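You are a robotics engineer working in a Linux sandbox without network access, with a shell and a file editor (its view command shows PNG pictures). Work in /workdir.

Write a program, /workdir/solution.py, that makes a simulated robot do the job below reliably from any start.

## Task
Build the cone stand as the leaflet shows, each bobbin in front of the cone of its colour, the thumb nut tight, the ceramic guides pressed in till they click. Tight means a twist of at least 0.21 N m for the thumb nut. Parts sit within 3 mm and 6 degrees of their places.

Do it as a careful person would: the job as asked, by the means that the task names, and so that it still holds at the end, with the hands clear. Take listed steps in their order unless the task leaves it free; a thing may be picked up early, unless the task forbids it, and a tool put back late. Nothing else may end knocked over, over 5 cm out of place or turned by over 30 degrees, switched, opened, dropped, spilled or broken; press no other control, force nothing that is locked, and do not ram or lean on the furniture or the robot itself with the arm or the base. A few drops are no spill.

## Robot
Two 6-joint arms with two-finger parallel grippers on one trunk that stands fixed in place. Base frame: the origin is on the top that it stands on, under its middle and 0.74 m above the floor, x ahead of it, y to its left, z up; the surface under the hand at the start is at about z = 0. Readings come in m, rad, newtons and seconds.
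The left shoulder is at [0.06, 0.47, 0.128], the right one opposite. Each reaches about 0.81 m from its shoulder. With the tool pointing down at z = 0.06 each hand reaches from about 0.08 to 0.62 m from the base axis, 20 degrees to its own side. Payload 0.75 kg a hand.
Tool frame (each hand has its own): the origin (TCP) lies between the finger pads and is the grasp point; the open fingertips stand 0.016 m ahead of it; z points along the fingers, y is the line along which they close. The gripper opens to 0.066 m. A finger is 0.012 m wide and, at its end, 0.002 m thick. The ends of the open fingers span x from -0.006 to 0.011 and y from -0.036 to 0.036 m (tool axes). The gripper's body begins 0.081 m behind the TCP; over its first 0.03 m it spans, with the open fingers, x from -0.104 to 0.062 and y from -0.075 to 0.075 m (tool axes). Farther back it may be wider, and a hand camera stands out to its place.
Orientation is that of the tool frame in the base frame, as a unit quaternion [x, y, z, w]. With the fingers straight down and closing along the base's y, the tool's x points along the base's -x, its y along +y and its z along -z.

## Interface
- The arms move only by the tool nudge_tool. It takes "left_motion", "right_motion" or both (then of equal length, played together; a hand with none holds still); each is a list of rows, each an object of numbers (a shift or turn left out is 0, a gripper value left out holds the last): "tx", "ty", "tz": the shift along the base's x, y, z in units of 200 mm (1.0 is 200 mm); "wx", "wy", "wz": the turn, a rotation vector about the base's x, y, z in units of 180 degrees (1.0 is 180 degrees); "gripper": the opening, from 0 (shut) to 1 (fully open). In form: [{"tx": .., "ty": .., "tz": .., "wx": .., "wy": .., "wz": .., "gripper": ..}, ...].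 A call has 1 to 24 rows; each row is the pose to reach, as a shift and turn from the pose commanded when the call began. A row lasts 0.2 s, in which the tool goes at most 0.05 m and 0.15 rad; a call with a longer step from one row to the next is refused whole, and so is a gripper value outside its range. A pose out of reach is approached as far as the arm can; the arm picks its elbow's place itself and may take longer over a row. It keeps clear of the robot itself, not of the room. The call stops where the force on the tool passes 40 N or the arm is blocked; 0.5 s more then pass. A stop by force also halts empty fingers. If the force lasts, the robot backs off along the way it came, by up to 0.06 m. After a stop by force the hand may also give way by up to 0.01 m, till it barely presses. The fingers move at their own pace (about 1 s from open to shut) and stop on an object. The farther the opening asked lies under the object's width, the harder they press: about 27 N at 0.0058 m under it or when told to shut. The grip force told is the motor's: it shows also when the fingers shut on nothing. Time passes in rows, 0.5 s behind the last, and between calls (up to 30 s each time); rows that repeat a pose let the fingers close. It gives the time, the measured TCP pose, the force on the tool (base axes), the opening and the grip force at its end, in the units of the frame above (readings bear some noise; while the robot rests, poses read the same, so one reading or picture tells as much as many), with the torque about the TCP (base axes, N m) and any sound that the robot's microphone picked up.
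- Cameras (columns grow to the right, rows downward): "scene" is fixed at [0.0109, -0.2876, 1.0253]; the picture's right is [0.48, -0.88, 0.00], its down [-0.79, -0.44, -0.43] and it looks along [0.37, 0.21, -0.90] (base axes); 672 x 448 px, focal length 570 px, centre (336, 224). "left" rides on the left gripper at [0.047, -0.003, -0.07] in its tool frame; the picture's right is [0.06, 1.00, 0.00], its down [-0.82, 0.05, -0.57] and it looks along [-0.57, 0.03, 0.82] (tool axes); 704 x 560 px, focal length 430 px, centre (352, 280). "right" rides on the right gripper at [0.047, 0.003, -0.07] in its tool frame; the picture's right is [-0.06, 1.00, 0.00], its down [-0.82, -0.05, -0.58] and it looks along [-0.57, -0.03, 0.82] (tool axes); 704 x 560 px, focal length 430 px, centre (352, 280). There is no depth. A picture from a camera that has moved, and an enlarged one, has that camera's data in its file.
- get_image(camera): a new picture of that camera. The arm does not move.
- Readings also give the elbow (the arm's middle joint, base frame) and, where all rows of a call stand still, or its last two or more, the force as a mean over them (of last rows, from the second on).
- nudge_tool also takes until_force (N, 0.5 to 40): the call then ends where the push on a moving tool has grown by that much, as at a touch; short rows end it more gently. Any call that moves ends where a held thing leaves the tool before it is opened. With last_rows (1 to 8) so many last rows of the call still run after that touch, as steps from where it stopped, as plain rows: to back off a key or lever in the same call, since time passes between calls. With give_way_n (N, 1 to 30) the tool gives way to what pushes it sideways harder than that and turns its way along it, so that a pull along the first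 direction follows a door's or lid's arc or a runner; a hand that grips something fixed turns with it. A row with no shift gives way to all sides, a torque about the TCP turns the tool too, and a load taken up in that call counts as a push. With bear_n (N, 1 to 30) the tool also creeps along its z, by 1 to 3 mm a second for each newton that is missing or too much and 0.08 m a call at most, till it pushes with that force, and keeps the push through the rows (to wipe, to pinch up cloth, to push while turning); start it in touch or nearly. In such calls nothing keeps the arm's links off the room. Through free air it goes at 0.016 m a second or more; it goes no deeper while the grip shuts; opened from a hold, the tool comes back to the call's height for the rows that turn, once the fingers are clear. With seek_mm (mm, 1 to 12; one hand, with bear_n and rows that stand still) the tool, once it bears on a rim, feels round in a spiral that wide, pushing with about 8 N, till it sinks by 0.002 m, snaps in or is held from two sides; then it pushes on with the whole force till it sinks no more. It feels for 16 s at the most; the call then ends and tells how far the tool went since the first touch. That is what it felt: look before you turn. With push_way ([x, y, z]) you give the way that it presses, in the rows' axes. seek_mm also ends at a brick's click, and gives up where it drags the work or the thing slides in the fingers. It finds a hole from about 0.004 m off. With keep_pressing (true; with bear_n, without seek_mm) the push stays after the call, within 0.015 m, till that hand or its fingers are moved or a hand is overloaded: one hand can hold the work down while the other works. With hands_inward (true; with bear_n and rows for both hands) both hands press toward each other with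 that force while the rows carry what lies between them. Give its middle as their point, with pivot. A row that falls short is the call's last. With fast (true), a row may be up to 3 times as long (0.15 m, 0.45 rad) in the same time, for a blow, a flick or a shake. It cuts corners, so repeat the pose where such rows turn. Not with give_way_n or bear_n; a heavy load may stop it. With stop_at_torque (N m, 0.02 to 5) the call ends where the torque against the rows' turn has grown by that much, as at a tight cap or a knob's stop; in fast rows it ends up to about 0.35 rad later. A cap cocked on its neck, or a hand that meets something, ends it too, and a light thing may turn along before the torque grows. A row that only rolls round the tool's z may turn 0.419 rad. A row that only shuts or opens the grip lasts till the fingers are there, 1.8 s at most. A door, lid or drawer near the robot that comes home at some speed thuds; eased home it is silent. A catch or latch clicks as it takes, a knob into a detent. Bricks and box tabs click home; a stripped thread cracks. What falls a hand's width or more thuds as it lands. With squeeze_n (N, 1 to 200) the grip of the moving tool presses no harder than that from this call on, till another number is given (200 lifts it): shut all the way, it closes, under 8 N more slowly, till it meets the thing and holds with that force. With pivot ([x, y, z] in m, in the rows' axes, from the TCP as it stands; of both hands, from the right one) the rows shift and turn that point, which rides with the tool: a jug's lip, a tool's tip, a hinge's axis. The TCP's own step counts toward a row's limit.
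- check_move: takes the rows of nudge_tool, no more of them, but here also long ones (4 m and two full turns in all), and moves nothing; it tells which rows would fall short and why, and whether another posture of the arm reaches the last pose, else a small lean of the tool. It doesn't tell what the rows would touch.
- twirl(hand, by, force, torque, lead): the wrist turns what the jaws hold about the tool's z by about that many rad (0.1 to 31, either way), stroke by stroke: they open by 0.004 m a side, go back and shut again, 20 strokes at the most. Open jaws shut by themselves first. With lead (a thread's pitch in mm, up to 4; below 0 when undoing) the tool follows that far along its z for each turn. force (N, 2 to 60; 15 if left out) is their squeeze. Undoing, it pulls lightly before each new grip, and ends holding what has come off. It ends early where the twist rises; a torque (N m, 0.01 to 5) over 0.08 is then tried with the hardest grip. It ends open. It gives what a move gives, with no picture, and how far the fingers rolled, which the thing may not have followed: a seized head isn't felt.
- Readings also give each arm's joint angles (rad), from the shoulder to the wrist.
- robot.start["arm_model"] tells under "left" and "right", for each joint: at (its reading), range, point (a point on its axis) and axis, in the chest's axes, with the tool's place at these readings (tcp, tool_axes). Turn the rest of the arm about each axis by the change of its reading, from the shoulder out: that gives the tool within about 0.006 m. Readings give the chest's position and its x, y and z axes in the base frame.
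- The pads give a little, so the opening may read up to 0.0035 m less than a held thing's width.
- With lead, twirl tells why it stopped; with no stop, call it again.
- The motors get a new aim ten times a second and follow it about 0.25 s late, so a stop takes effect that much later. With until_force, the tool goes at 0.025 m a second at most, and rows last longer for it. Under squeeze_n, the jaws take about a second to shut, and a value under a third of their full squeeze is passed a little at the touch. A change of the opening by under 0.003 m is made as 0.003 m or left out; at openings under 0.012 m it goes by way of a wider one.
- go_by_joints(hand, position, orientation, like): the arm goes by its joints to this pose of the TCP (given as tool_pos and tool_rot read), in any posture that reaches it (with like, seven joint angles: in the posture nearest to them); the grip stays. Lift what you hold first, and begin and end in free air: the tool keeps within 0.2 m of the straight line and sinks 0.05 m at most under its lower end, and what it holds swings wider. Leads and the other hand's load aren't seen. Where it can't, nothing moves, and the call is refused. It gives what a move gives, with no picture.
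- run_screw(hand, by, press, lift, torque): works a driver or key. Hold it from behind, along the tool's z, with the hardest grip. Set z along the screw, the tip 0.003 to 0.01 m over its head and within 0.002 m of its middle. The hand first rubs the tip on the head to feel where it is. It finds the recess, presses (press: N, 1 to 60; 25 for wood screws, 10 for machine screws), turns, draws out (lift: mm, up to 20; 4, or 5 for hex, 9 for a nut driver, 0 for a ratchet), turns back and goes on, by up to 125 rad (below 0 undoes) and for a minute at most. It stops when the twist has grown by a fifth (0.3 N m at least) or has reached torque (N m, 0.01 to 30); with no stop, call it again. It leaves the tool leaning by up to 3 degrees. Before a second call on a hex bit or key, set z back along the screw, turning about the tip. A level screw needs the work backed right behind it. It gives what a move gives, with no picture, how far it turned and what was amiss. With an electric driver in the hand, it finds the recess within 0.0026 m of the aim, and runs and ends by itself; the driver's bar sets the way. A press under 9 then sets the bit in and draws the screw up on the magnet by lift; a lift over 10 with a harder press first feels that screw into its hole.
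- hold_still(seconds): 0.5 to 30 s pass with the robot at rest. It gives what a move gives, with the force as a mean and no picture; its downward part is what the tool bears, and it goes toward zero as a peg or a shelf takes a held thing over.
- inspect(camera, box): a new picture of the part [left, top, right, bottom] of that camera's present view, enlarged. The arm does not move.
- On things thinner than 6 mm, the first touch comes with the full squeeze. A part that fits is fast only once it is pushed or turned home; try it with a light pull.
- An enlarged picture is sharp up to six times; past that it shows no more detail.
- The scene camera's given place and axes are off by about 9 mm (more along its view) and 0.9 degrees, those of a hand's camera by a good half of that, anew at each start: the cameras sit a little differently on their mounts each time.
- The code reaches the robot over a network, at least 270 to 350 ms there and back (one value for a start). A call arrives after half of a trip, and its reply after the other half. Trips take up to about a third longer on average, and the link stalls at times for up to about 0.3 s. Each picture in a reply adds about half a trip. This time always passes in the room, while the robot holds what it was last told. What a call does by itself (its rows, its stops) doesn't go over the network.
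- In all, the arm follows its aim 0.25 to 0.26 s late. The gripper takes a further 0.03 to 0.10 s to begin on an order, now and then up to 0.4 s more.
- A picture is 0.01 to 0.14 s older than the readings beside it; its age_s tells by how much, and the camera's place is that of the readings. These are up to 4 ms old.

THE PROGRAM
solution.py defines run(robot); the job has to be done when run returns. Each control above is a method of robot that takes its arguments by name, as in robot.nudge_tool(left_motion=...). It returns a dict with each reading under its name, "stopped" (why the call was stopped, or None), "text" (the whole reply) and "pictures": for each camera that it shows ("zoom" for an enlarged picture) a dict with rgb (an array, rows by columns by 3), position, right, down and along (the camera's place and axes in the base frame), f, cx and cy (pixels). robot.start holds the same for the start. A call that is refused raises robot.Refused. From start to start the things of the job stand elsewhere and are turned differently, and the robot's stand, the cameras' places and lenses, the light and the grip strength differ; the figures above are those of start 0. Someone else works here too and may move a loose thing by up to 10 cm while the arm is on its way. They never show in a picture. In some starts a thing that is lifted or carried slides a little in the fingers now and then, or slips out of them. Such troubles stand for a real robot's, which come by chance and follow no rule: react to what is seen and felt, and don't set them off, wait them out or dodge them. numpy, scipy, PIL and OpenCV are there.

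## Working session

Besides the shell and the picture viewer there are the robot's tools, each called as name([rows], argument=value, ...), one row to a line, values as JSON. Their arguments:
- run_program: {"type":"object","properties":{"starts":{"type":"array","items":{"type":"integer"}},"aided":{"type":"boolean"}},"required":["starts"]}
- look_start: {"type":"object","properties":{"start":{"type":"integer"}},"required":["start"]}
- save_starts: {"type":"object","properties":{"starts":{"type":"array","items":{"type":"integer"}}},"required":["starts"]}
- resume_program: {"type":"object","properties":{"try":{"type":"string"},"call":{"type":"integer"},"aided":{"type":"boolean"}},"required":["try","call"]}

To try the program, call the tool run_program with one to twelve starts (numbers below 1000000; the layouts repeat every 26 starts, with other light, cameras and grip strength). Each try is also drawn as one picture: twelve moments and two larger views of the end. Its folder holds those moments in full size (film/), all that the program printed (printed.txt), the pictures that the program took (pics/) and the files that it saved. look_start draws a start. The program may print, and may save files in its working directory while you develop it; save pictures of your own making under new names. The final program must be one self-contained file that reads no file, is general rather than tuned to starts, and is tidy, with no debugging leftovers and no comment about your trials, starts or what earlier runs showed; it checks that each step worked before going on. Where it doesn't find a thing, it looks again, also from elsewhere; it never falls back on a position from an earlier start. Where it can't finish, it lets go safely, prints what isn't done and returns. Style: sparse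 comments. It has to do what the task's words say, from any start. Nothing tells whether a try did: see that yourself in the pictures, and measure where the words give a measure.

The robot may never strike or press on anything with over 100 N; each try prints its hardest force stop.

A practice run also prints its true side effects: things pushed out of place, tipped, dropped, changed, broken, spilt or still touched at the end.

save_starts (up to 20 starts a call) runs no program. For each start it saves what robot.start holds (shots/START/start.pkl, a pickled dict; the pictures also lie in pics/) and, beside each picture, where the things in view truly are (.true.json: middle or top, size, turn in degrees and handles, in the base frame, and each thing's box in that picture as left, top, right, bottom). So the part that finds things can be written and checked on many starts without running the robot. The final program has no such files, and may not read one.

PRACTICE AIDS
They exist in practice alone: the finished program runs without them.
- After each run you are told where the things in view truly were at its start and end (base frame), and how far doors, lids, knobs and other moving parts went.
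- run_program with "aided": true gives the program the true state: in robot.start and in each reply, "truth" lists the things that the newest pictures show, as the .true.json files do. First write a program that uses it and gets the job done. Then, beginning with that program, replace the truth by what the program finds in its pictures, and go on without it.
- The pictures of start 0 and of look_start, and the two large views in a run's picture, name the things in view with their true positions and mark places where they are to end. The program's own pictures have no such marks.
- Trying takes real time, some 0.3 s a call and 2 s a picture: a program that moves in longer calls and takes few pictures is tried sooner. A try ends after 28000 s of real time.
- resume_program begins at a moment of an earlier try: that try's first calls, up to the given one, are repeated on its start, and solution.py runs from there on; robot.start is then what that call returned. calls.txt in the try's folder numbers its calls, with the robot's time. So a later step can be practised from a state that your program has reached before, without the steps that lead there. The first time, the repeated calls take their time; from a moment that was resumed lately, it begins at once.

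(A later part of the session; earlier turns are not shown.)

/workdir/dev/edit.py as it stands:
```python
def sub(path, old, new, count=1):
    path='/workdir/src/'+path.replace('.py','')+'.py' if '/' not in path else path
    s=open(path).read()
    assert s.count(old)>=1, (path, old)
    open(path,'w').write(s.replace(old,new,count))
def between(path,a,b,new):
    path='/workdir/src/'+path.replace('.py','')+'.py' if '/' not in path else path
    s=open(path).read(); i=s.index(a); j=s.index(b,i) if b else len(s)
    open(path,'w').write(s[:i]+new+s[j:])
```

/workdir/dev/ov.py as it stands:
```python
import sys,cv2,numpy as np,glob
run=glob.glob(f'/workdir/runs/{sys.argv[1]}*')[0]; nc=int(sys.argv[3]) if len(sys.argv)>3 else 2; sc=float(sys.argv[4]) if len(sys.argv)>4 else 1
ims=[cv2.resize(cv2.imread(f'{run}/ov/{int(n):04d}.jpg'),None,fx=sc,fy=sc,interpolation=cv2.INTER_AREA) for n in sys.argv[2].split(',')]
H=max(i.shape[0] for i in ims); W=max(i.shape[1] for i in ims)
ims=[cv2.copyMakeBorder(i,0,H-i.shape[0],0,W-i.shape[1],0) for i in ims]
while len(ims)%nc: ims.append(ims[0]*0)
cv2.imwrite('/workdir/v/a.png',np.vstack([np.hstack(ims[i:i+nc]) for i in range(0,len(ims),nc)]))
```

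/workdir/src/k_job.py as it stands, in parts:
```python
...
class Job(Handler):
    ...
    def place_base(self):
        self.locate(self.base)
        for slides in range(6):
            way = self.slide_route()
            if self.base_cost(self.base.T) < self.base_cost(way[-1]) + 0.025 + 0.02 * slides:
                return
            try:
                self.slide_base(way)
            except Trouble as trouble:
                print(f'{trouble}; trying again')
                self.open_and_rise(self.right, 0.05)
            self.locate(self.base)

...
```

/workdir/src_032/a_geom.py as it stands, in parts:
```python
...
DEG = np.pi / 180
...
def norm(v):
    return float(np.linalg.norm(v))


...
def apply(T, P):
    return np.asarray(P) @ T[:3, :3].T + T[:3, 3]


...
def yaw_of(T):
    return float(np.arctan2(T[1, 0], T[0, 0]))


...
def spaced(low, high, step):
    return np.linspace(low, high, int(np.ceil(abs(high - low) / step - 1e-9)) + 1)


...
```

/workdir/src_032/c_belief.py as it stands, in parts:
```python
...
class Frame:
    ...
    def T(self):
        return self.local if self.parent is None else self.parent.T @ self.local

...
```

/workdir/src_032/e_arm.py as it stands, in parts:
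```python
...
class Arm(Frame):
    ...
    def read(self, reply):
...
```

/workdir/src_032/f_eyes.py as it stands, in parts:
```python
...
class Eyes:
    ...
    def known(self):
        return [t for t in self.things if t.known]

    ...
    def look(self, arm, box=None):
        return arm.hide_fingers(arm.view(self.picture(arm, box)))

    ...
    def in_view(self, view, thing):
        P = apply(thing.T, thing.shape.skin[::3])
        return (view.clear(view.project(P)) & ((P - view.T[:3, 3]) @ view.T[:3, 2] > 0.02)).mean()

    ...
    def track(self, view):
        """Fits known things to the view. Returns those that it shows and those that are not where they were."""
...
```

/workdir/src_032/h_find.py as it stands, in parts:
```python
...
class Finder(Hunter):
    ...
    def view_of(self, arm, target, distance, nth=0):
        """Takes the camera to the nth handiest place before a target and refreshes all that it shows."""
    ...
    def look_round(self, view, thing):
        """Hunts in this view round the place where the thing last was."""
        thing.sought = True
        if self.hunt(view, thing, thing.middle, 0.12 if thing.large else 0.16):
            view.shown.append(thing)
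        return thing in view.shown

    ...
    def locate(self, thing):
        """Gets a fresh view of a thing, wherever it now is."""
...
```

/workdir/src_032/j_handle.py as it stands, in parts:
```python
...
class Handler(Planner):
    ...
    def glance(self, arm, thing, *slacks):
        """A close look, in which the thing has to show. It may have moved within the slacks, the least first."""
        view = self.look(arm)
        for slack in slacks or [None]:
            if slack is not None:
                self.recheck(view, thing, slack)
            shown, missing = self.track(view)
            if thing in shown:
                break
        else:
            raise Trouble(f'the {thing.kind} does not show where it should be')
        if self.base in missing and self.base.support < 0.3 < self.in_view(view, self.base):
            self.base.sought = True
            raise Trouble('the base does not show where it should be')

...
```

```bash
cd /workdir && cat src/h_find.py src/c_belief.py
```

```text
# ---------------------------------------------------------------- finding things

class Hunter(Hands):
    """Finds a thing in a picture, whichever way it lies."""

    def painted(self, view, thing):
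        """How well each pixel meets the thing's colour; less where a known part shows."""
        tones = tone(np.exp(view.smooth) - 40) - self.wood[view.camera]
        taken = np.zeros((view.h, view.w), np.uint8)
        for other in self.known():
            P = apply(other.T, other.shape.skin)
            if not (other.large or other.sought) and ((P - view.T[:3, 3]) @ view.T[:3, 2] > 0.02).all():
                cv2.fillConvexPoly(taken, cv2.convexHull(np.rint(view.project(P)).astype(np.int32)), 1)
        names = [name for name in COLOURS[thing.kind] if thing.colour in (None, name)]
        return np.max([likeness(tones, thing.kind, name) for name in names], 0) * (1 - 0.7 * taken)

    def strange_edges(self, view):
        """The edges in the picture that no known thing accounts for."""
        P, tangent, _, _ = trace(view, [Body(t.shape, t.T) for t in self.known() if not t.sought], 2)
        uv = view.project(P + spaced(-3, 3, 1)[:, None, None] * MM * tangent).reshape(-1, 2)
        x, y = np.rint(uv[view.clear(uv)]).astype(int).T
        expected = np.zeros((view.h, view.w), np.uint8)
        expected[y, x] = 1
        return (view.distances().min(0) == 0) & (cv2.dilate(expected, np.ones((7, 7), np.uint8)) == 0)

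    def blobs(self, view, thing, centre, radius):
        """Points round a centre at which strange edges enclose the thing's colour, the likeliest first."""
        sums = cv2.integral(self.strange_edges(view) * cv2.dilate(self.painted(view, thing), np.ones((7, 7), np.uint8)))
        line = spaced(-radius, radius, 0.002)
        P = np.stack(np.meshgrid(line, line, 0.02), -1).reshape(-1, 3) + np.r_[centre[:2], 0]
        depth = (P - view.T[:3, 3]) @ view.T[:3, 2]
        keep = (depth > 0.05) & view.clear(view.project(P)) & (self.fixed_room(P) > -0.03)
        P, size = P[keep], thing.shape.radius * view.f / depth[keep]

        def within(share):
            (x0, y0), (x1, y1) = (np.clip(view.project(P) + side * share * size[:, None], 0, (view.w, view.h)).astype(int).T
                                  for side in (-1, 1))
            return (sums[y1, x1] - sums[y0, x1] - sums[y1, x0] + sums[y0, x0]) / size

        score = within(0.6) / 3 + within(1.0) - within(1.6) / 3
        merit = np.minimum(score, 5 + 0.1 * score) / (1 + np.linalg.norm(P[:, :2] - centre[:2], axis=1) / 0.2)
        for _ in range(3):
            if len(P) and score[merit.argmax()] > 0.8:
                point = P[merit.argmax()]
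                yield point
                score, merit = np.array([score, merit]) * (np.linalg.norm(P - point, axis=1) > 1.2 * thing.shape.radius)

    def perch(self, thing, R, eye, point):
        """The lowest pose with these axes that has its middle on a line of sight and does not cut into other things."""
        skin = (thing.shape.skin[::len(thing.shape.skin) // 80 + 1] - thing.shape.centre) @ R.T

        def middle(level):
            return eye + (point - eye) * (level - skin[:, 2].min() - eye[2]) / (point[2] - eye[2])

        level = 0.0
        for _ in range(8):
            room = self.room(middle(level) + skin)
            if room > -0.5 * MM:
                return pose(middle(level) - R @ thing.shape.centre, R)
            level -= room
        return pose(middle(self.level_at(*point[:2])) - R @ thing.shape.centre, R)

    def attitudes(self, thing, leaning):
        """The ways in which a part may rest on a level, or else lean on something."""
        tilts = TILTS.get(thing.kind, (0,))
        if leaning:
            tilts = [t for t in range(0, 181 if 180 in tilts else 130, 20) if min(abs(t - rest) for rest in tilts) > 12]
        for tilt in np.array(tilts) * DEG:
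            if thing.kind == 'guide arm':
                yield from (rot(EZ * h) @ rot(EX * tilt) for h in np.arange(0, 360 if tilt else 180, 6) * DEG if tilt < 1.8)
            else:
                count = int(1 + np.sin(tilt) * (18 if leaning else 24 + thing.shape.radius / 0.003))
                yield from (rot(EZ * 2 * np.pi * k / count) @ rot(EY * tilt) for k in range(count))

    def guesses(self, view, thing, poses, tile, width):
        """The few poses near these that suit the picture best, with their scores."""
        found, shape = [], thing.shape
        for score, T in scan(view, shape, poses, tile, width, self.painted(view, thing)):
            if len(found) == (4 if thing.large else 6) or score < max([0.6] + [0.75 * s for s, _ in found]):
                break
            way = 0 if thing.large or thing.kind == 'guide arm' else 2
            if not any(norm(apply(T, shape.centre) - apply(F, shape.centre)) < 0.3 * shape.radius
                       and angle_between(T[:3, way], F[:3, way]) < 0.55 for _, F in found):
                found.append((score, T))
        if thing is self.base:
            found += [(score, T @ flat_pose(0, 0, 0, np.pi)) for score, T in found]
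        return found

    def suppose(self, view, thing, T, cov):
        """Puts a thing where a picture suggests it, so that it shares the camera's error in the plane."""
        thing.put(T, cov)
        thing.tie(view.camera.motion(T[:3, 3]) * np.array([1, 1, 0, 0, 0, 1])[:, None])

    def credible(self, fit, thing):
        """A part has to show for the most part, with edges all round, and in free room."""
        body = fit.bodies[0]
        whole = trace(fit.view, [Body(body.shape, body.T)], whole=True)[2].sum()
        core = apply(body.T, body.shape.centre + 0.8 * (body.shape.skin - body.shape.centre))
        return body.weakest > 0.25 and body.seen > 0.5 * whole and self.room(core, ignore=[thing]) > -3 * MM

    def trials(self, view, thing, guesses, slacks):
        """Fits the thing at each guess within each slack: mm, degrees and a forfeit. Returns merit, start, doubt and fit."""
        view.T = view.camera.T
        others = [t for t in self.known() if t.large and self.in_view(view, t) > 0.1]
        tried = []
        for (score, T), (shift, turn, forfeit) in product(guesses, slacks):
            prior = doubt(shift, turn, T[:3, :3] @ thing.shape.centre)
            self.suppose(view, thing, T, prior)
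            fit = self.compare(view, [thing] + others).solve(2 if thing.large else 1, 0.7)
            self.convincing(fit, thing, fit.bodies[0], 1.0)
            colour, met = self.colour_of(fit, thing, fit.bodies[0])
            merit = thing.support - forfeit - 0.05 * (T[2, 2] < -0.5) - 1.5 / (fit.bodies[0].seen + 1)
            if met is not None and thing.colour in (None, colour) and (thing.large or self.credible(fit, thing)):
                tried.append((merit + 0.1 * score, (merit, T, prior, fit)))
        thing.known = False
        view.T = view.camera.T
        return [trial for _, trial in sorted(tried, key=lambda t: -t[0])]

    def try_large(self, view, thing, centre, radius):
        borders, span = spaced(-radius, radius, 0.12), HEADINGS[thing.kind] * DEG
        line, tile = (borders[1:] + borders[:-1]) / 2, borders[1] - borders[0]
        poses = [resting(thing.shape, heading, 0, centre[0] + a, centre[1] + b, 0) for a in line for b in line
                 if np.hypot(a, b) < radius + tile / 2 for heading in spaced(-span, span, 6 * DEG)]
        return self.trials(view, thing, self.guesses(view, thing, poses, tile, 8), [((15, 15, 0), (0, 0, 5), 0)])

    def try_part(self, view, thing, point):
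        """Tries all attitudes in an enlarged picture of a point; leaning ones only where no resting one suits well."""
        size = thing.shape.radius
        close = self.zoom(view, point, 1.2 * size + 0.012)
        eye, tried = close.T[:3, 3], []
        for leaning, slacks in ((False, [((3, 3, 1.5), (0.5, 0.5, 8), 0), (4, 10, 0.1)]), (True, [(4, 12, 0.1)])):
            poses = [self.perch(thing, R, eye, point) for R in self.attitudes(thing, leaning)]
            width = 1.6 + (0.05 if leaning else 0.03) * size * close.f / norm(point - eye)
            tried += self.trials(close, thing, self.guesses(close, thing, poses, 0.012 + 0.6 * size, width), slacks)
            tried.sort(key=lambda trial: -trial[0])
            if tried and tried[0][0] > 0.7:
                break
        return tried

    def hunt(self, view, thing, centre, radius):
        """Looks for a thing round a centre. Where it isn't found, the belief stays as it was."""
        before = thing.known, thing.parent, thing.local, self.belief.P.copy()
        thing.known, view.T, centre = False, view.camera.T, np.asarray(centre)
        if thing.large:
            attempts = [self.try_large(view, thing, centre, radius)]
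        else:
            attempts = (self.try_part(view, thing, point) for point in self.blobs(view, thing, centre, radius))
        for tried in attempts:
            if tried and tried[0][0] > 0.55:
                _, T, prior, fit = tried[0]
                thing.colour, thing.sought = self.colour_of(fit, thing, fit.bodies[0])[0], False
                self.suppose(fit.view, thing, T, prior)
                self.accept(fit)
                self.back = max(self.back, apply(thing.T, thing.shape.skin)[:, 0].max() + 0.005)
                return True
        thing.known, thing.parent, thing.local, self.belief.P = before
        return False


class Finder(Hunter):
    """Moves the cameras till things are found."""

    TABLE = [(x, y) for x in (0.16, 0.31, 0.46) for y in spaced(-0.56, 0.56, 0.16)]

    def view_of(self, arm, target, distance, nth=0):
        """Takes the camera to the nth handiest place before a target and refreshes all that it shows."""
        self.use(arm)
        for n, T in enumerate(self.viewpoints(arm, np.asarray(target, float), distance)):
            if nth <= n < nth + 4:
                try:
                    self.travel(arm, T, arm.FULL)
                except NoWay:
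                    continue
                return self.refresh(arm)
        return None

    def refresh(self, arm):
        """Looks, and follows up loose things that have been moved."""
        view = self.look(arm)
        view.shown, missing = self.track(view)
        if [thing for thing in missing if thing.large and self.follow_up(view, thing)]:
            view.shown, missing = self.track(view)
        for thing in missing:
            self.follow_up(view, thing)
        return view

    def follow_up(self, view, thing):
        near = thing.large or norm(thing.middle - view.T[:3, 3]) < 0.4
        free = not (thing.fitted or thing.sought or any(thing is arm.load for arm in self.arms))
        return near and free and self.in_view(view, thing) > 0.6 and self.look_round(view, thing)

    def look_round(self, view, thing):
        """Hunts in this view round the place where the thing last was."""
        thing.sought = True
        if self.hunt(view, thing, thing.middle, 0.12 if thing.large else 0.16):
            view.shown.append(thing)
        return thing in view.shown

    def search(self, thing, centre):
        """Looks over the table, outwards from a centre, and then once more from other sides."""
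        thing.known = False
        places = [centre[:2]] + sorted(self.TABLE, key=lambda p: norm(p - np.array(centre[:2])))
        for nth in (0, 3):
            for x, y in places:
                arm = self.left if y > 0.1 else self.right if y < -0.1 else thing.arm
                view = self.view_of(arm, (x, y, 0), 0.37 if thing.large else 0.28, nth)
                if view and self.hunt(view, thing, (x, y), 0.17):
                    view.shown.append(thing)
                    return view
        raise Lost(f'the {thing.kind} is nowhere to be seen')

    def locate(self, thing):
        """Gets a fresh view of a thing, wherever it now is."""
        y = thing.middle[1]
        arm = self.left if y > 0.1 else self.right if y < -0.2 else thing.arm
        for distance, nth in product((0.33,) if thing.large else (0.22, 0.33), (0, 3)):
            view = self.view_of(arm, thing.middle, distance, nth)
            if view and (thing in view.shown or self.look_round(view, thing)):
                thing.sought = False
                return view
        return self.search(thing, thing.middle)

    def calibrate(self):
        for arm in self.arms:
            arm.follow(self.lifted(arm, arm.q, self.REST_LEVEL) or [arm.q], arm.FULL)
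        for arm in self.arms:
            if not self.find_fingers(arm, self.picture(arm)):
                self.park(arm)
                if not self.find_fingers(arm, self.picture(arm)):
                    raise Lost(f'the {arm.name} camera does not show its fingers')

    def survey(self):
        self.calibrate()
        self.base.arm = self.right
        self.search(self.base, (0.35, -0.1))
        for arm, centre in ((self.right, (0.37, -0.37)), (self.left, (0.35, 0.2))):
            self.survey_tray(arm, centre)
            self.view_of(arm, (self.base.middle + 2 * self.trays[arm].middle) / 3 * (1, 1, 0), 0.3, 1)

    def survey_tray(self, arm, centre):
        tray = self.trays[arm]
        tray.arm = arm
        self.search(tray, centre)
        parts = []
        for kind, x, y, z, turn in TRAYS[tray.kind]:
            part = self.add(kind)
            part.arm, part.home = arm, (x, y, z)
            part.put(tray.T @ flat_pose(x * MM, y * MM, z * MM, turn * DEG),
                     doubt((1.5, 1.5, 0.5), (0.3, 0.3, 2 * (HOLDS[kind][2] > 0))), tray)
            parts.append(part)
        view = self.view_of(arm, tray.at(20), 0.35)
        shown = view.shown if view else []
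        for part in parts:
            if part not in shown:
                shown += self.locate(part).shown
# ---------------------------------------------------------------- what is believed

def doubt(shift, turn=0.0, pivot=(0, 0, 0)):
    """The covariance of a pose that may be off by so many mm and degrees, turning about a point beside its origin."""
    L = np.diag(np.r_[np.ones(3) * shift * MM, np.ones(3) * turn * DEG])
    L[:3, 3:] = cross_matrix(pivot) @ L[3:, 3:]
    return L @ L.T


class Belief:
    """One Kalman filter over the errors of all frames: joints, hands, cameras and things."""

    def __init__(self):
        self.frames, self.P = [], np.zeros((0, 0))

    def add(self, frame):
        self.frames.append(frame)
        self.P = np.pad(self.P, (0, 6))
        return slice(len(self.P) - 6, len(self.P))

    def factor(self, H):
        """Writes the errors H x as L z with z of unit spread; G z is then the error of all frames."""
        scale = np.tile(np.repeat([1.0, 0.05], 3), len(H) // 6)[:, None]
        PH = self.P @ (H * scale).T
        value, axes = np.linalg.eigh(H * scale @ PH)
        keep = value > (0.01 * MM) ** 2
        size, axes = np.sqrt(value[keep]), axes[:, keep]
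        return axes * size / scale, PH @ axes / size

    def update(self, G, z, cov):
        step = G @ z
        for frame in self.frames:
            frame.correct(step[frame.slot])
        self.P -= G @ (np.eye(len(z)) - cov) @ G.T


class Frame:
    """A pose that rides on a parent. Its error is a shift and a turn in the parent's axes."""

    def __init__(self, belief, parent, local, cov):
        self.belief, self.slot = belief, belief.add(self)
        self.reset(parent, local, cov)

    def reset(self, parent, local, cov):
        self.parent, self.local = parent, local.copy()
        self.fade(0.0, cov)

    def fade(self, kept, cov):
        P = self.belief.P
        P[self.slot] *= kept
        P[:, self.slot] *= kept
        P[self.slot, self.slot] += cov

    def loosen(self, cov):
        self.fade(1.0, cov)

    def tie(self, M):
        """Adds M x to this frame's error."""
        P = self.belief.P
        P[self.slot] += M @ P
        P[:, self.slot] += P @ M.T

    def correct(self, step):
        self.local = shifted(self.local, step)

    @property
    def T(self):
        return self.local if self.parent is None else self.parent.T @ self.local

    def motion(self, point):
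        """How a point on this frame moves and turns with the errors of all frames."""
        if self.parent is None:
            M, R = np.zeros((6, len(self.belief.P))), np.eye(3)
        else:
            M, R = self.parent.motion(point), self.parent.T[:3, :3]
        M[:, self.slot] += np.block([[R, cross_matrix(self.T[:3, 3] - point) @ R], [0 * R, R]])
        return M

    def rides_on(self, frame):
        return self is frame or (isinstance(self.parent, Frame) and self.parent.rides_on(frame))


class Thing(Frame):
    def __init__(self, belief, kind):
        super().__init__(belief, None, np.eye(4), doubt(0))
        self.kind, self.shape = kind, SHAPES.get(kind)
        self.large = kind in ('base', 'left tray', 'right tray')
        self.known = self.fitted = self.sought = False
        self.colour = self.arm = self.home = None
        self.support = 0.0

    def put(self, T, cov, parent=None):
        self.reset(parent, T if parent is None else inv(parent.T) @ T, cov)
        self.known = True

    def at(self, x=0.0, y=0.0, z=0.0):
        return apply(self.T, np.array([x, y, z]) * MM)

    @property
    def axis(self):
        return self.T[:3, 2]

    @property
    def middle(self):
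        return apply(self.T, self.shape.centre)
```

```bash
cd /workdir && awk '/checkpoint spindle1/{f=1} /checkpoint dish1/{f=0} f' runs/032_start163/log.txt | grep -v "go miss\|off \[\|trials\|try_part" | cut -c1-190 | sed -n '20,110p'; python3 dev/ov.py 032_start163 99,103,116,126,163,172 3 0.6
```

```text
  [194] track 0.83 z0.9 3.0s cone90 MISS left tray 0.08 MISS dish 0.01 MISS cone -0.09
  [197] not found spindle
  [199] track 0.82 z1.7 0.5s cone86 MISS left tray 0.07
  [200] FOUND spindle [467. -78.  35.] tilt 90 steel
plan spindle left Seat tilt -38 take -32 at [467. -78.  35.] 0.4s
  [202] track 0.39 z2.0 0.3s spin44
  [205] track 0.39 z2.0 0.2s  MISS spindle 0.06
!! the spindle does not show where it should be; trying again
  206 grip 29.6
  [209] track 0.68 z2.5 0.3s spin47 cone92
plan spindle left Seat tilt 53 take 148 at [467. -77.  36.] 0.4s
  [212] track 0.68 z2.5 0.3s  MISS spindle 0.07
!! the spindle does not show where it should be; trying again
  213 grip 29.4
  [217] track 0.68 z2.5 1.0s  MISS spindle 0.13 MISS cone 0.03 MISS left tray 0.07
  [219] FOUND spindle [ 464. -108.   53.] tilt 1 steel
  [220] FOUND cone [471.  -5.  50.] tilt 0 brown
plan spindle left Seat tilt 60 take -28 at [ 464. -108.   53.] 0.6s
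  [222] track 0.88 z0.6 0.2s  MISS spindle 0.08
!! the spindle does not show where it should be; trying again
  223 grip 30.0
  [226] track 0.89 z0.8 1.0s righ79 cone95 MISS spindle 0.12
  [228] FOUND spindle [ 475. -111.   42.] tilt 90 steel
plan spindle right Seat tilt 60 take 144 at [ 475. -111.   42.] 1.0s
  [232] track 0.55 z0.5 0.3s  MISS spindle 0.08
!! the spindle does not show where it should be; trying again
  233 grip 30.2
  [238] track 0.74 z1.2 0.3s spin58 cone93
plan spindle right Seat tilt 53 take 144 at [ 475. -111.   42.] 1.1s
  [242] track 0.74 z1.2 0.5s  MISS left tray 0.25 MISS spindle 0.01 MISS cone 0.11
!! the spindle does not show where it should be; trying again
  243 grip 30.2
  [248] track 0.74 z1.2 0.6s  MISS spindle 0.08 MISS cone 0.10
  [250] FOUND spindle [ 522. -162.   19.] tilt 90 steel
  [251] FOUND cone [471.  12.  50.] tilt 0 brown
plan spindle right Spot tilt -68 take -91 at [ 522. -162.   19.] 2.2s
  [255] track 0.81 z1.4 0.6s righ85 mast72 MISS spindle 0.36
!! the spindle does not show where it should be; trying again
  256 grip 30.0
  [260] track 0.79 z0.9 0.5s righ92 mast73 nut44 MISS spindle 0.32
  [263] not found spindle
  [266] not found spindle
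  [269] track 0.68 z0.6 0.2s cone70
  [272] not found spindle
  [274] track 0.83 z1.4 0.3s righ79 wash85 nut81
  [277] not found spindle
  [280] track 0.84 z0.6 0.5s cone88 MISS left tray 0.15
  [283] not found spindle
  [286] track 0.85 z2.1 0.7s base88 righ84 bobb77 guid82 wash79 guid79 cone91 MISS guide 0.40
  [287] FOUND guide [ 328. -396.   18.] tilt 90 white
  [290] not found spindle
  [293] wide try [('base', 0.86), ('left tray', 0.14), ('right tray', 0.85)]
  [293] track 0.73 z0.6 3.6s base87 righ87 bobb73 mast74 wash49 nut70 guid65 spin84 MISS left tray 0.15 MISS felt 0.11
  [295] FOUND spindle [451. -69.  62.] tilt 13 steel
plan spindle left Seat tilt 23 take -48 at [451. -69.  62.] 0.2s
  [297] track 0.61 z1.2 0.8s righ87 wash44 nut65 MISS spindle 0.35
!! the spindle does not show where it should be; trying again
  298 grip 29.6
  [301] track 0.64 z1.4 0.8s spin42 cone89 MISS left tray 0.11
plan spindle left Seat tilt 23 take -77 at [450. -69.  62.] 0.4s
  [303] track 0.61 z1.4 0.4s righ77 mast54 MISS spindle 0.30
!! the spindle does not show where it should be; trying again
  304 grip 30.0
  [307] track 0.63 z0.7 0.7s spin41 cone89 MISS left tray 0.12
plan spindle left Seat tilt 38 take -18 at [451. -69.  62.] 0.5s
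  [309] track 0.56 z1.2 0.2s spin62
  [311] track 0.66 z1.9 0.1s spin64 cone81
  314 grip 8.8
  [318] recheck moved spindle [10.82 -0.02 -9.98] [-0.33  9.55 -0.55] score 0.80
  [318] track 0.75 z1.1 0.3s base80 righ74 bobb81 guid78 spin90 spin86
  [320] track 0.75 z0.9 0.2s base76 righ76 spin85 spin89
  [322] track 0.75 z0.6 0.2s base78 righ77 spin86 spin88
  [326] track 0.74 z1.2 0.3s base79 righ84 bobb66 spin81 spin85
  [328] track 0.72 z0.8 0.3s base75 righ82 bobb64 spin77 spin87
  329 grip 15.8
  [331] track 0.77 z1.2 0.2s base86 righ70 spin79 spin80
== checkpoint dish0 call 331 cpu 344 22:29:00
  [333] wide try [('left tray', 0.08)]
  [333] track 0.75 z0.8 3.4s cone81 MISS left tray 0.15 MISS dish -0.06 MISS dish 0.14 MISS felt 0.15 MISS felt 0.09 MISS cone -0.10
  [333] FOUND left tray [393.  39.  15.] tilt 0 wood
  [333] track 0.64 z3.4 1.4s left80 dish47 dish84 felt55 hold51 cone80 MISS felt -0.01 MISS cone 0.28
  [334] not found felt
plan dish left Seat tilt 30 take -10 at [392.  35.  14.] 0.7s
  [336] wide try [('left tray', 0.49)]
  [336] track 0.73 z3.0 1.0s left47 dish82 dish48 cone90 MISS cone 0.60
  [338] wide try [('left tray', 0.51)]
  [338] track 0.68 z1.2 1.2s left51 dish77 dish45 cone84 MISS cone 0.72
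  342 grip 56.7
  [345] track 0.75 z1.4 0.8s base91 righ83 mast66 guid84 wash43 nut78 spin91 dish85 MISS guide 0.36 MISS guide 0.37
  [347] track 0.74 z0.9 0.3s base94 righ86 mast66 guid85 wash44 nut74 guid43 guid68 spin95 dish87
  [350] track 0.73 z1.5 0.5s base90 righ86 mast69 guid80 wash41 nut74 guid48 guid62 spin67 dish90
```

View /workdir/v/a.png

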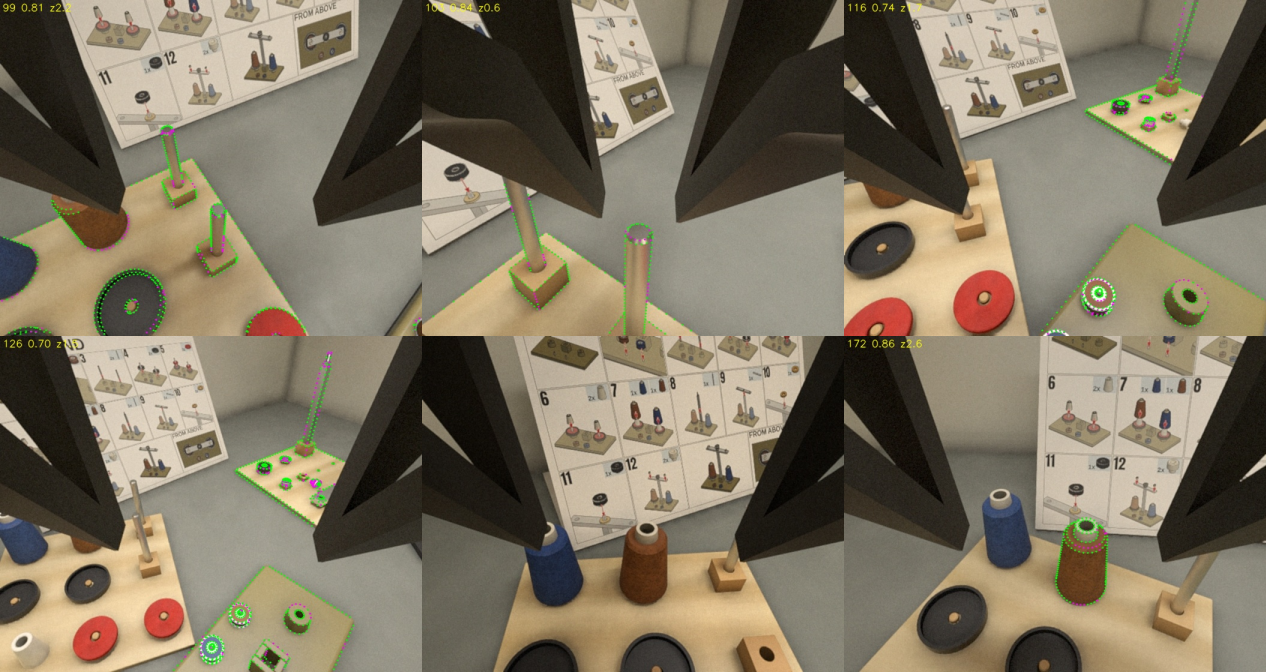

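```bash
cd /workdir && for s in runs/032_start* runs/027_start*; do echo "$s: $(grep -o '\[[0-9]*\] track.*' $s/log.txt | grep -E 'MISS (left tray|right tray|base)' | sed -E 's/^(\[[0-9]+\]).*MISS (left tray|right tray|base) (-?[0-9.]+).*/\1\2:\3/' | head -14 | tr '\n' ' ') $(grep -E 'FOUND (left tray|right tray|base)' $s/log.txt | wc -l)"; done; grep -n "sought" src/*.py | cut -c1-140
```

```text
runs/032_start157: [746]left tray:0.52 [748]left tray:0.59  3
runs/032_start158:  3
runs/032_start162: [386]right tray:0.10  4
runs/032_start163: [116]left tray:0.23 [126]left tray:0.12 [131]left tray:0.12 [134]left tray:0.13 [163]left tray:0.10 [172]left tray:0.09 [179]left tray:0.11 [184]left tray:0.15 [189]left tray:0.13 [194]left tray:0.08 [199]left tray:0.07 [217]left tray:0.07 [242]left tray:0.25 [280]left tray:0.15  4
runs/032_start165: [278]right tray:0.35  3
runs/032_start168:  3
runs/032_start172: [30]base:0.29  3
runs/032_start173: [164]right tray:0.31  3
runs/032_start177: [278]base:0.53  3
runs/032_start178:  3
runs/032_start179:  3
runs/032_start181: [25]base:0.53 [66]left tray:0.39 [68]left tray:0.34 [73]left tray:0.36  3
runs/027_start130: [164]right tray:0.35 [283]right tray:0.30  3
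runs/027_start131:  3
runs/027_start133: [21]base:0.50 [31]left tray:0.26  3
runs/027_start134: [66]left tray:0.37  3
runs/027_start139:  3
runs/027_start141:  3
runs/027_start143:  3
runs/027_start144:  3
runs/027_start145: [138]base:0.39  3
runs/027_start147: [130]right tray:0.15  3
runs/027_start148: [20]base:0.44 [287]right tray:0.24  3
runs/027_start150:  3
src/c_belief.py:88:        self.known = self.fitted = self.sought = False
src/h_find.py:12:            if not (other.large or other.sought) and ((P - view.T[:3, 3]) @ view.T[:3, 2] > 0.02).all():
src/h_find.py:19:        P, tangent, _, _ = trace(view, [Body(t.shape, t.T) for t in self.known() if not t.sought], 2)
src/h_find.py:151:                thing.colour, thing.sought = self.colour_of(fit, thing, fit.bodies[0])[0], False
src/h_find.py:189:        free = not (thing.fitted or thing.sought or any(thing is arm.load for arm in self.arms))
src/h_find.py:194:        thing.sought = True
src/h_find.py:219:                thing.sought = False
src/j_handle.py:22:            self.base.sought = True
src/j_handle.py:206:        """A thing that has slipped out is first sought where it would fall to."""
src/j_handle.py:247:                if self.base.sought:
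```

```bash
cd /workdir && cat > /tmp/e.py <<'EOF'
exec(open('/workdir/dev/edit.py').read())
sub('f_eyes','''        view.T = view.camera.T
        return [t for i, t in enumerate(things) if fit.bodies[i].seen > 8], missing
''','''        view.T = view.camera.T
        shown = [t for i, t in enumerate(things) if fit.bodies[i].seen > 8]
        for thing in missing:
            thing.sought |= thing.large and thing.support < 0.3 and shares[thing] > 0.2
        for thing in shown:
            if thing.support > 0.65:
                self.note_back(thing)
        return shown, missing

    def note_back(self, thing):
        """The leaflet leans behind all that has been seen."""
        self.back = max(self.back, (apply(thing.T, thing.shape.skin) @ (1, 0, -0.5)).max() + 0.005)
''')
sub('h_find','''                self.back = max(self.back, apply(thing.T, thing.shape.skin)[:, 0].max() + 0.005)
''','''                if tried[0][0] > 0.7:
                    self.note_back(thing)
''')
sub('h_find','''        """Looks, and follows up loose things that have been moved."""
        view = self.look(arm)
        view.shown, missing = self.track(view)
        if [thing for thing in missing if thing.large and self.follow_up(view, thing)]:
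            view.shown, missing = self.track(view)
        for thing in missing:
            self.follow_up(view, thing)
        return view

    def follow_up(self, view, thing):
        near = thing.large or norm(thing.middle - view.T[:3, 3]) < 0.4
        free = not (thing.fitted or thing.sought or any(thing is arm.load for arm in self.arms))
        return near and free and self.in_view(view, thing) > 0.6 and self.look_round(view, thing)
''','''        """Looks, and follows up loose parts that have been moved."""
        view = self.look(arm)
        view.shown, missing = self.track(view)
        for thing in missing:
            loose = not (thing.large or thing.fitted or thing.sought or any(thing is arm.load for arm in self.arms))
            if loose and not self.strays() and norm(thing.middle - view.T[:3, 3]) < 0.4 and self.in_view(view, thing) > 0.6:
                self.look_round(view, thing)
        return view

    def strays(self):
        """The base and the trays, where a picture has missed them."""
        return [t for t in self.known() if t.large and t.sought]

    def find_strays(self):
        return [self.locate(thing) for thing in self.strays()]
''')
sub('h_find','''            view = self.view_of(arm, thing.middle, distance, nth)
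            if view and (thing in view.shown or self.look_round(view, thing)):''','''            view = self.view_of(arm, thing.middle, distance, nth)
            if not thing.large and self.find_strays():
                view = self.view_of(arm, thing.middle, distance, nth)
            if view and (thing in view.shown or self.look_round(view, thing)):''')
sub('j_handle','''        if self.base in missing and self.base.support < 0.3 < self.in_view(view, self.base):
            self.base.sought = True
            raise''','''        if self.base in missing and self.base.sought:
            raise''')
sub('j_handle','''                if self.base.sought:
                    self.locate(self.base)
''','''                self.find_strays()
''')
sub('k_job','''        for slides in range(6):
            way''','''        for slides in range(6):
            self.find_strays()
            way''')
EOF
python3 /tmp/e.py; sed -n 14,28p src/j_handle.py
```

```text
            if slack is not None:
                self.recheck(view, thing, slack)
            shown, missing = self.track(view)
            if thing in shown:
                break
        else:
            raise Trouble(f'the {thing.kind} does not show where it should be')
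        if self.base in missing and self.base.sought:
            raise Trouble('the base does not show where it should be')

    def see_load(self, arm):
        """The load may have slid or turned between the fingers."""
        part = arm.load
        pivot = TIP - part.local[:3, 3]
        part.loosen(doubt((0.3, 0.05, 0.3), (0.1, 0.5, 0.1), pivot))
```

```bash
cd /workdir && cat > /tmp/e.py <<'EOF'
exec(open('/workdir/dev/edit.py').read())
sub('h_find','''        return [self.locate(thing) for thing in self.strays()]
''','''        strays = self.strays()
        for thing in strays:
            try:
                self.locate(thing)
            except Lost:
                if thing is self.base:
                    raise
        return strays
''')
sub('h_find','''for heading in spaced(-span, span, 6 * DEG)]''','''for heading in yaw_of(thing.T) + spaced(-span, span, 6 * DEG)]''')
EOF
python3 /tmp/e.py; awk '/checkpoint cone1/{f=1} /checkpoint mast0/{f=0} f' runs/032_start157/log.txt | grep -v "trials\|try_part" | cut -c1-150 | sed -n '20,150p'
```

```text
  [371] track 0.84 z1.0 0.5s base78 righ85 mast85 guid76 guid64 dish82 felt57 cone87 cone90
    off [ 1.1  0.2 70.4] tilt 0.1
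    off [ 1.1  0.2 70.4] tilt 0.1
      372 go miss [-0.7  0.1  1.1] [-0. -0. -0.] F [ 1. -5.  2.] 39.1
  [373] track 0.80 z1.2 2.1s base74 righ85 bobb75 mast75 guid75 guid59 spin65 dish54 dish90 felt82 cone86 MISS cone 0.32 MISS felt 0.24 MISS holder -0
    off [ 2.2 -0.4  2.6] tilt 0.1
    off [ 2.2 -0.4  2.6] tilt 0.1
      374 go miss [-0.6  0.4  1.8] [0.1 0.  0. ] F [-1.  8. -2.] 39.1
  [375] track 0.79 z1.0 1.7s base73 righ84 bobb73 mast76 guid75 guid55 dish52 dish87 felt71 cone85 MISS cone 0.38 MISS felt 0.22 MISS holder -0.02 MIS
    off [ 1.9 -0.6  4. ] tilt 0.1
      376 go miss [-0.6 -0.5  0.4] [-0.2  0.  -0.1] F [ 0. -3.  0.] 39.1
  [377] track 0.79 z0.9 2.0s base75 righ83 bobb73 mast75 guid76 guid56 dish53 dish90 felt77 cone86 MISS cone 0.33 MISS felt 0.16 MISS holder -0.05 MIS
    off [1.7 0.9 2.5] tilt 0.3
      378 go miss [0.3 0.3 0.5] [ 0.  -0.1 -0. ] F [-1.  6. -2.] 39.1
  [379] track 0.79 z1.4 2.0s base75 righ84 bobb75 mast75 guid73 guid53 dish55 dish86 cone86 MISS cone 0.33 MISS felt 0.23 MISS holder -0.01 MISS spind
    off [ 0.9 -0.1  2.7] tilt 0.1
      380 go miss [ 0.3 -0.8  1.4] [-0.2 -0.1 -0. ] F [-1.  2. -2.] 39.1
  [381] track 0.79 z0.7 2.3s base76 righ84 bobb76 mast72 guid73 guid53 dish54 dish87 felt71 cone88 MISS cone 0.38 MISS felt 0.21 MISS holder -0.00 MIS
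    off [0.7 0.9 3.3] tilt 0.3
      382 go miss [-0.2 -1.   1.3] [-0.2  0.1 -0. ] F [ 0.  0. -0.] 39.1
  [383] track 0.78 z0.9 2.1s base73 righ83 bobb72 mast72 guid76 guid58 dish55 dish88 felt72 cone85 MISS cone 0.36 MISS felt 0.24 MISS holder 0.06 MISS
    off [1.8 1.2 3.3] tilt 0.3
  384 grip 46.2
  [386] track 0.83 z1.4 0.7s base80 righ88 mast83 guid78 guid59 guid58 spin64 dish83 dish73 felt55 cone86 cone89
    off [1.6 1.5 0.8] tilt 0.5
    off [1.6 1.5 0.8] tilt 0.5
!! the cone sits 2 mm off its place; trying again
  387 grip 52.1
  [390] track 0.78 z2.0 1.5s base74 left81 righ83 bobb78 bobb69 mast89 guid77 nut64 guid55 guid54 spin58 dish73 dish84 felt68 felt63 cone79 cone83 MIS
    off [1.5 1.7 0.7] tilt 0.6
plan cone left Seat tilt 23 take -96 at [149. -67.  84.] 0.3s
  [392] track 0.93 z1.1 0.3s base93 righ86 spin57 dish81 cone93
      393 go miss [ 0.   0.2 -1.1] [ 0.  -0.1  0.2] F [-0. -0.  1.] 53.9
  [394] track 0.89 z1.3 0.4s base79 righ88 guid51 spin54 dish81 cone93
      395 go miss [-0.2 -0.3  0.8] [-0.2  0.  -0.1] F [ 1. -1.  1.] 53.9
  396 grip 38.7
  [399] track 0.87 z1.0 0.4s righ75 guid56 cone91 MISS guide 0.38
      400 go miss [-0.  -0.3 -2.3] [ 0.3 -0.1  0. ] F [ 2. -2. -0.] 38.4
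  [401] track 0.83 z6.1 0.2s righ80 guid63 cone85
      402 go miss [-0.2 -0.4  0.3] [-0.2 -0.2  0. ] F [  2. -10.   2.] 38.4
    off [-0.1  0.5 83.4] tilt 0.2
    off [ 0.6 -0.2 72. ] tilt 0.0
  [404] track 0.88 z1.3 0.3s righ78 cone87
    off [ 1.9  0.  72.1] tilt 0.1
    off [ 1.9  0.  72.1] tilt 0.1
      405 go miss [-1.2 -0.5  4. ] [-0.5  0.  -0. ] F [ 0. -3.  2.] 38.4
  [406] track 0.89 z1.1 0.2s base79 dish84 cone87
    off [2.1 0.2 5.8] tilt 0.4
      407 go miss [-0.6 -0.6  5.3] [-0.3 -0.1 -0.2] F [-0.  0. -0.] 38.4
  [408] track 0.90 z1.2 0.2s base82 dish80 cone90
    off [1.4 1.1 5.3] tilt 0.6
      409 go miss [ 0.4 -0.9  3.6] [-0.4  0.1  0. ] F [ 0. -3.  0.] 38.4
  [410] track 0.88 z0.9 0.3s base81 dish85 cone86
    off [1.  0.4 0.6] tilt 0.6
    off [1.  0.4 0.6] tilt 0.6
      411 go miss [ 0.1 -0.3  1.7] [-0.1  0.2 -0.2] F [-2.  7. -3.] 38.4
  [412] track 0.89 z0.6 0.2s base80 dish84 cone90
    off [ 1.7 -0.   3.9] tilt 0.4
      413 go miss [ 0.1 -0.6  2.3] [-0.2  0.1 -0.1] F [-1.  7. -4.] 38.4
  [414] track 0.90 z0.2 0.3s base80 dish85 cone92
    off [1.6 0.1 4.5] tilt 0.4
      415 go miss [ 0.5 -1.2  3.1] [-0.4  0.1  0. ] F [-1.  2. -1.] 38.4
  [416] track 0.90 z0.6 0.3s base80 dish86 cone92
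    off [1.1 1.2 5. ] tilt 0.6
      417 go miss [ 0.6 -1.2  3.1] [-0.4  0.1  0.1] F [ 0.  2. -1.] 38.4
  [418] track 0.90 z0.2 0.3s base81 dish84 cone90
    off [0.9 1.3 5.1] tilt 0.6
      419 go miss [ 0.7 -1.2  3.2] [-0.5  0.1 -0. ] F [-0.  2. -1.] 38.4
  [420] track 0.90 z0.3 0.3s base81 dish84 cone91
    off [1.  1.4 5.2] tilt 0.6
  421 grip 45.3
  [423] track 0.94 z1.1 0.2s base89 righ71 spin67 cone94
    off [1.2 2.  0.3] tilt 0.6
    off [1.2 2.  0.3] tilt 0.6
!! the cone sits 2 mm off its place; trying again
  424 grip 51.2
  [427] track 0.79 z2.2 1.4s base74 left81 righ84 bobb78 bobb69 mast87 guid80 nut64 guid58 guid58 spin61 dish72 dish86 felt65 felt62 cone80 cone85 MIS
    off [1.1 2.1 0.2] tilt 0.6
plan cone left Seat tilt 23 take -50 at [150. -67.  83.] 0.7s
  [429] track 0.79 z1.4 0.9s base76 righ83 bobb77 mast75 guid76 nut65 guid52 guid52 spin49 dish85 felt64 cone78 cone90 MISS washer 0.37
      430 go miss [ 0.5  1.  -1.3] [ 0.4 -0.   0.4] F [ 0.  7. -1.] 53.9
  [431] track 0.79 z1.5 1.0s base77 righ83 bobb75 mast88 guid73 nut58 guid54 guid61 spin66 dish83 felt63 cone69 cone91 MISS washer 0.34
      432 go miss [ 0.1 -1.1  0.1] [-0.2  0.1  0.3] F [ 1. -3.  3.] 53.9
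      433 go miss [-0.2  0.4 -2.4] [ 0.2 -0.   0. ] F [ 2. -3. -1.] 53.9
      434 go miss [-0.  -0.9  0.7] [-0.   0.1  0.2] F [ 0. -1. -1.] 53.9
      435 go miss [-0.3 -0.9 -0.2] [-0.  -0.  -0.2] F [ 0. -8.  1.] 53.9
      436 go miss [-0.1  0.2 -0.3] [0.1 0.1 0.2] F [-1. -0. -3.] 53.9
  437 grip 39.1
!! >> nudge_tool stopped in row 6 (left hand): the held thing left the tool; the commanded p None
!! the cone slipped in the fingers; trying again
  439 grip 0.0
  440 grip 47.7
  [443] track 0.80 z1.8 1.1s base74 left82 righ84 bobb78 bobb71 mast88 guid82 nut62 guid54 guid57 spin64 dish76 dish85 felt66 felt61 cone78 cone89 MIS
    off [ 0.2  3.  -0.2] tilt 1.3
plan cone left Seat tilt 38 take -125 at [150. -68.  83.] 1.0s
  [445] track 0.87 z2.2 0.2s righ68 cone92
      446 go miss [ 0.8 -0.6  0.8] [-0.1  0.5 -0.1] F [ 1. -3.  2.] 53.6
  [447] track 0.87 z1.6 0.2s righ62 cone93
      448 go miss [-0.2  0.4  1.9] [-0.2  0.4 -0.3] F [ 0. -2.  1.] 53.6
      449 go miss [ 0.1  0.9 -0.9] [0.4 0.3 0.2] F [-2.  4. -0.] 53.6
      450 go miss [ 0.4 -0.4 -0.1] [-0.1  0.1  0.1] F [-1.  2. -2.] 53.6
  451 grip 38.7
  [454] track 0.88 z1.1 0.2s righ73 cone90
      455 go miss [ 0.8 -0.2  0.7] [-0.   0.  -0.1] F [-1.  0. -1.] 38.7
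  [456] track 0.88 z0.5 0.2s righ73 cone90
      457 go miss [ 0.7  0.6 -0.1] [ 0.2  0.1 -0. ] F [-1.  3. -1.] 38.7
    off [-0.6 -0.9 83. ] tilt 0.2
      458 go miss [ 0.6 -0.7  1.3] [-0.2  0.1  0.2] F [ 1. -5.  2.] 38.7
    off [-0.5  0.9 82.4] tilt 0.2
      459 go miss [-0.2 -0.9  2.7] [-0.3 -0.2 -0.4] F [ 2. -2. -2.] 38.7
    off [ 0.   1.2 85.8] tilt 0.3
      460 go miss [ 0.   0.  -0.2] [ 0.  -0.1 -0.1] F [ 2. -6.  1.] 38.7
    off [-0.2 -0.  80.9] tilt 0.1
    off [ 0.8 -0.6 69.4] tilt 0.3
  [462] track 0.87 z0.4 0.2s righ70 cone90
    off [ 1.9 -1.5 69.8] tilt 0.2
    off [ 1.9 -1.5 69.8] tilt 0.2
      463 go miss [-0.9  1.1 -0. ] [-0.1  0.2 -0.2] F [-2.  3. -1.] 38.7
  [464] track 0.89 z0.5 0.2s cone89
    off [ 2.4 -1.8  2.3] tilt 0.4
    off [ 2.4 -1.8  2.3] tilt 0.4
      465 go miss [-0.6  1.1 -0.6] [ 0.2  0.2 -0.3] F [-3.  4. -2.] 38.7
  [466] track 0.90 z0.3 0.3s cone89
    off [ 2.3 -2.1  1.7] tilt 0.3
      467 go miss [-0.   0.5 -0.4] [-0.1  0.1 -0.1] F [-1.  5. -2.] 38.7
  [468] track 0.89 z0.3 0.2s cone89
    off [ 1.9 -1.3  2.1] tilt 0.3
      469 go miss [-0.4  1.2 -1. ] [ 0.2  0.2 -0.2] F [-2.  4. -1.] 38.7
  [470] track 0.89 z0.2 0.3s cone89
    off [ 2.1 -2.2  1.4] tilt 0.3
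      471 go miss [-0.1  0.5 -0.6] [-0.   0.2 -0.1] F [-1.  3. -1.] 38.7
```

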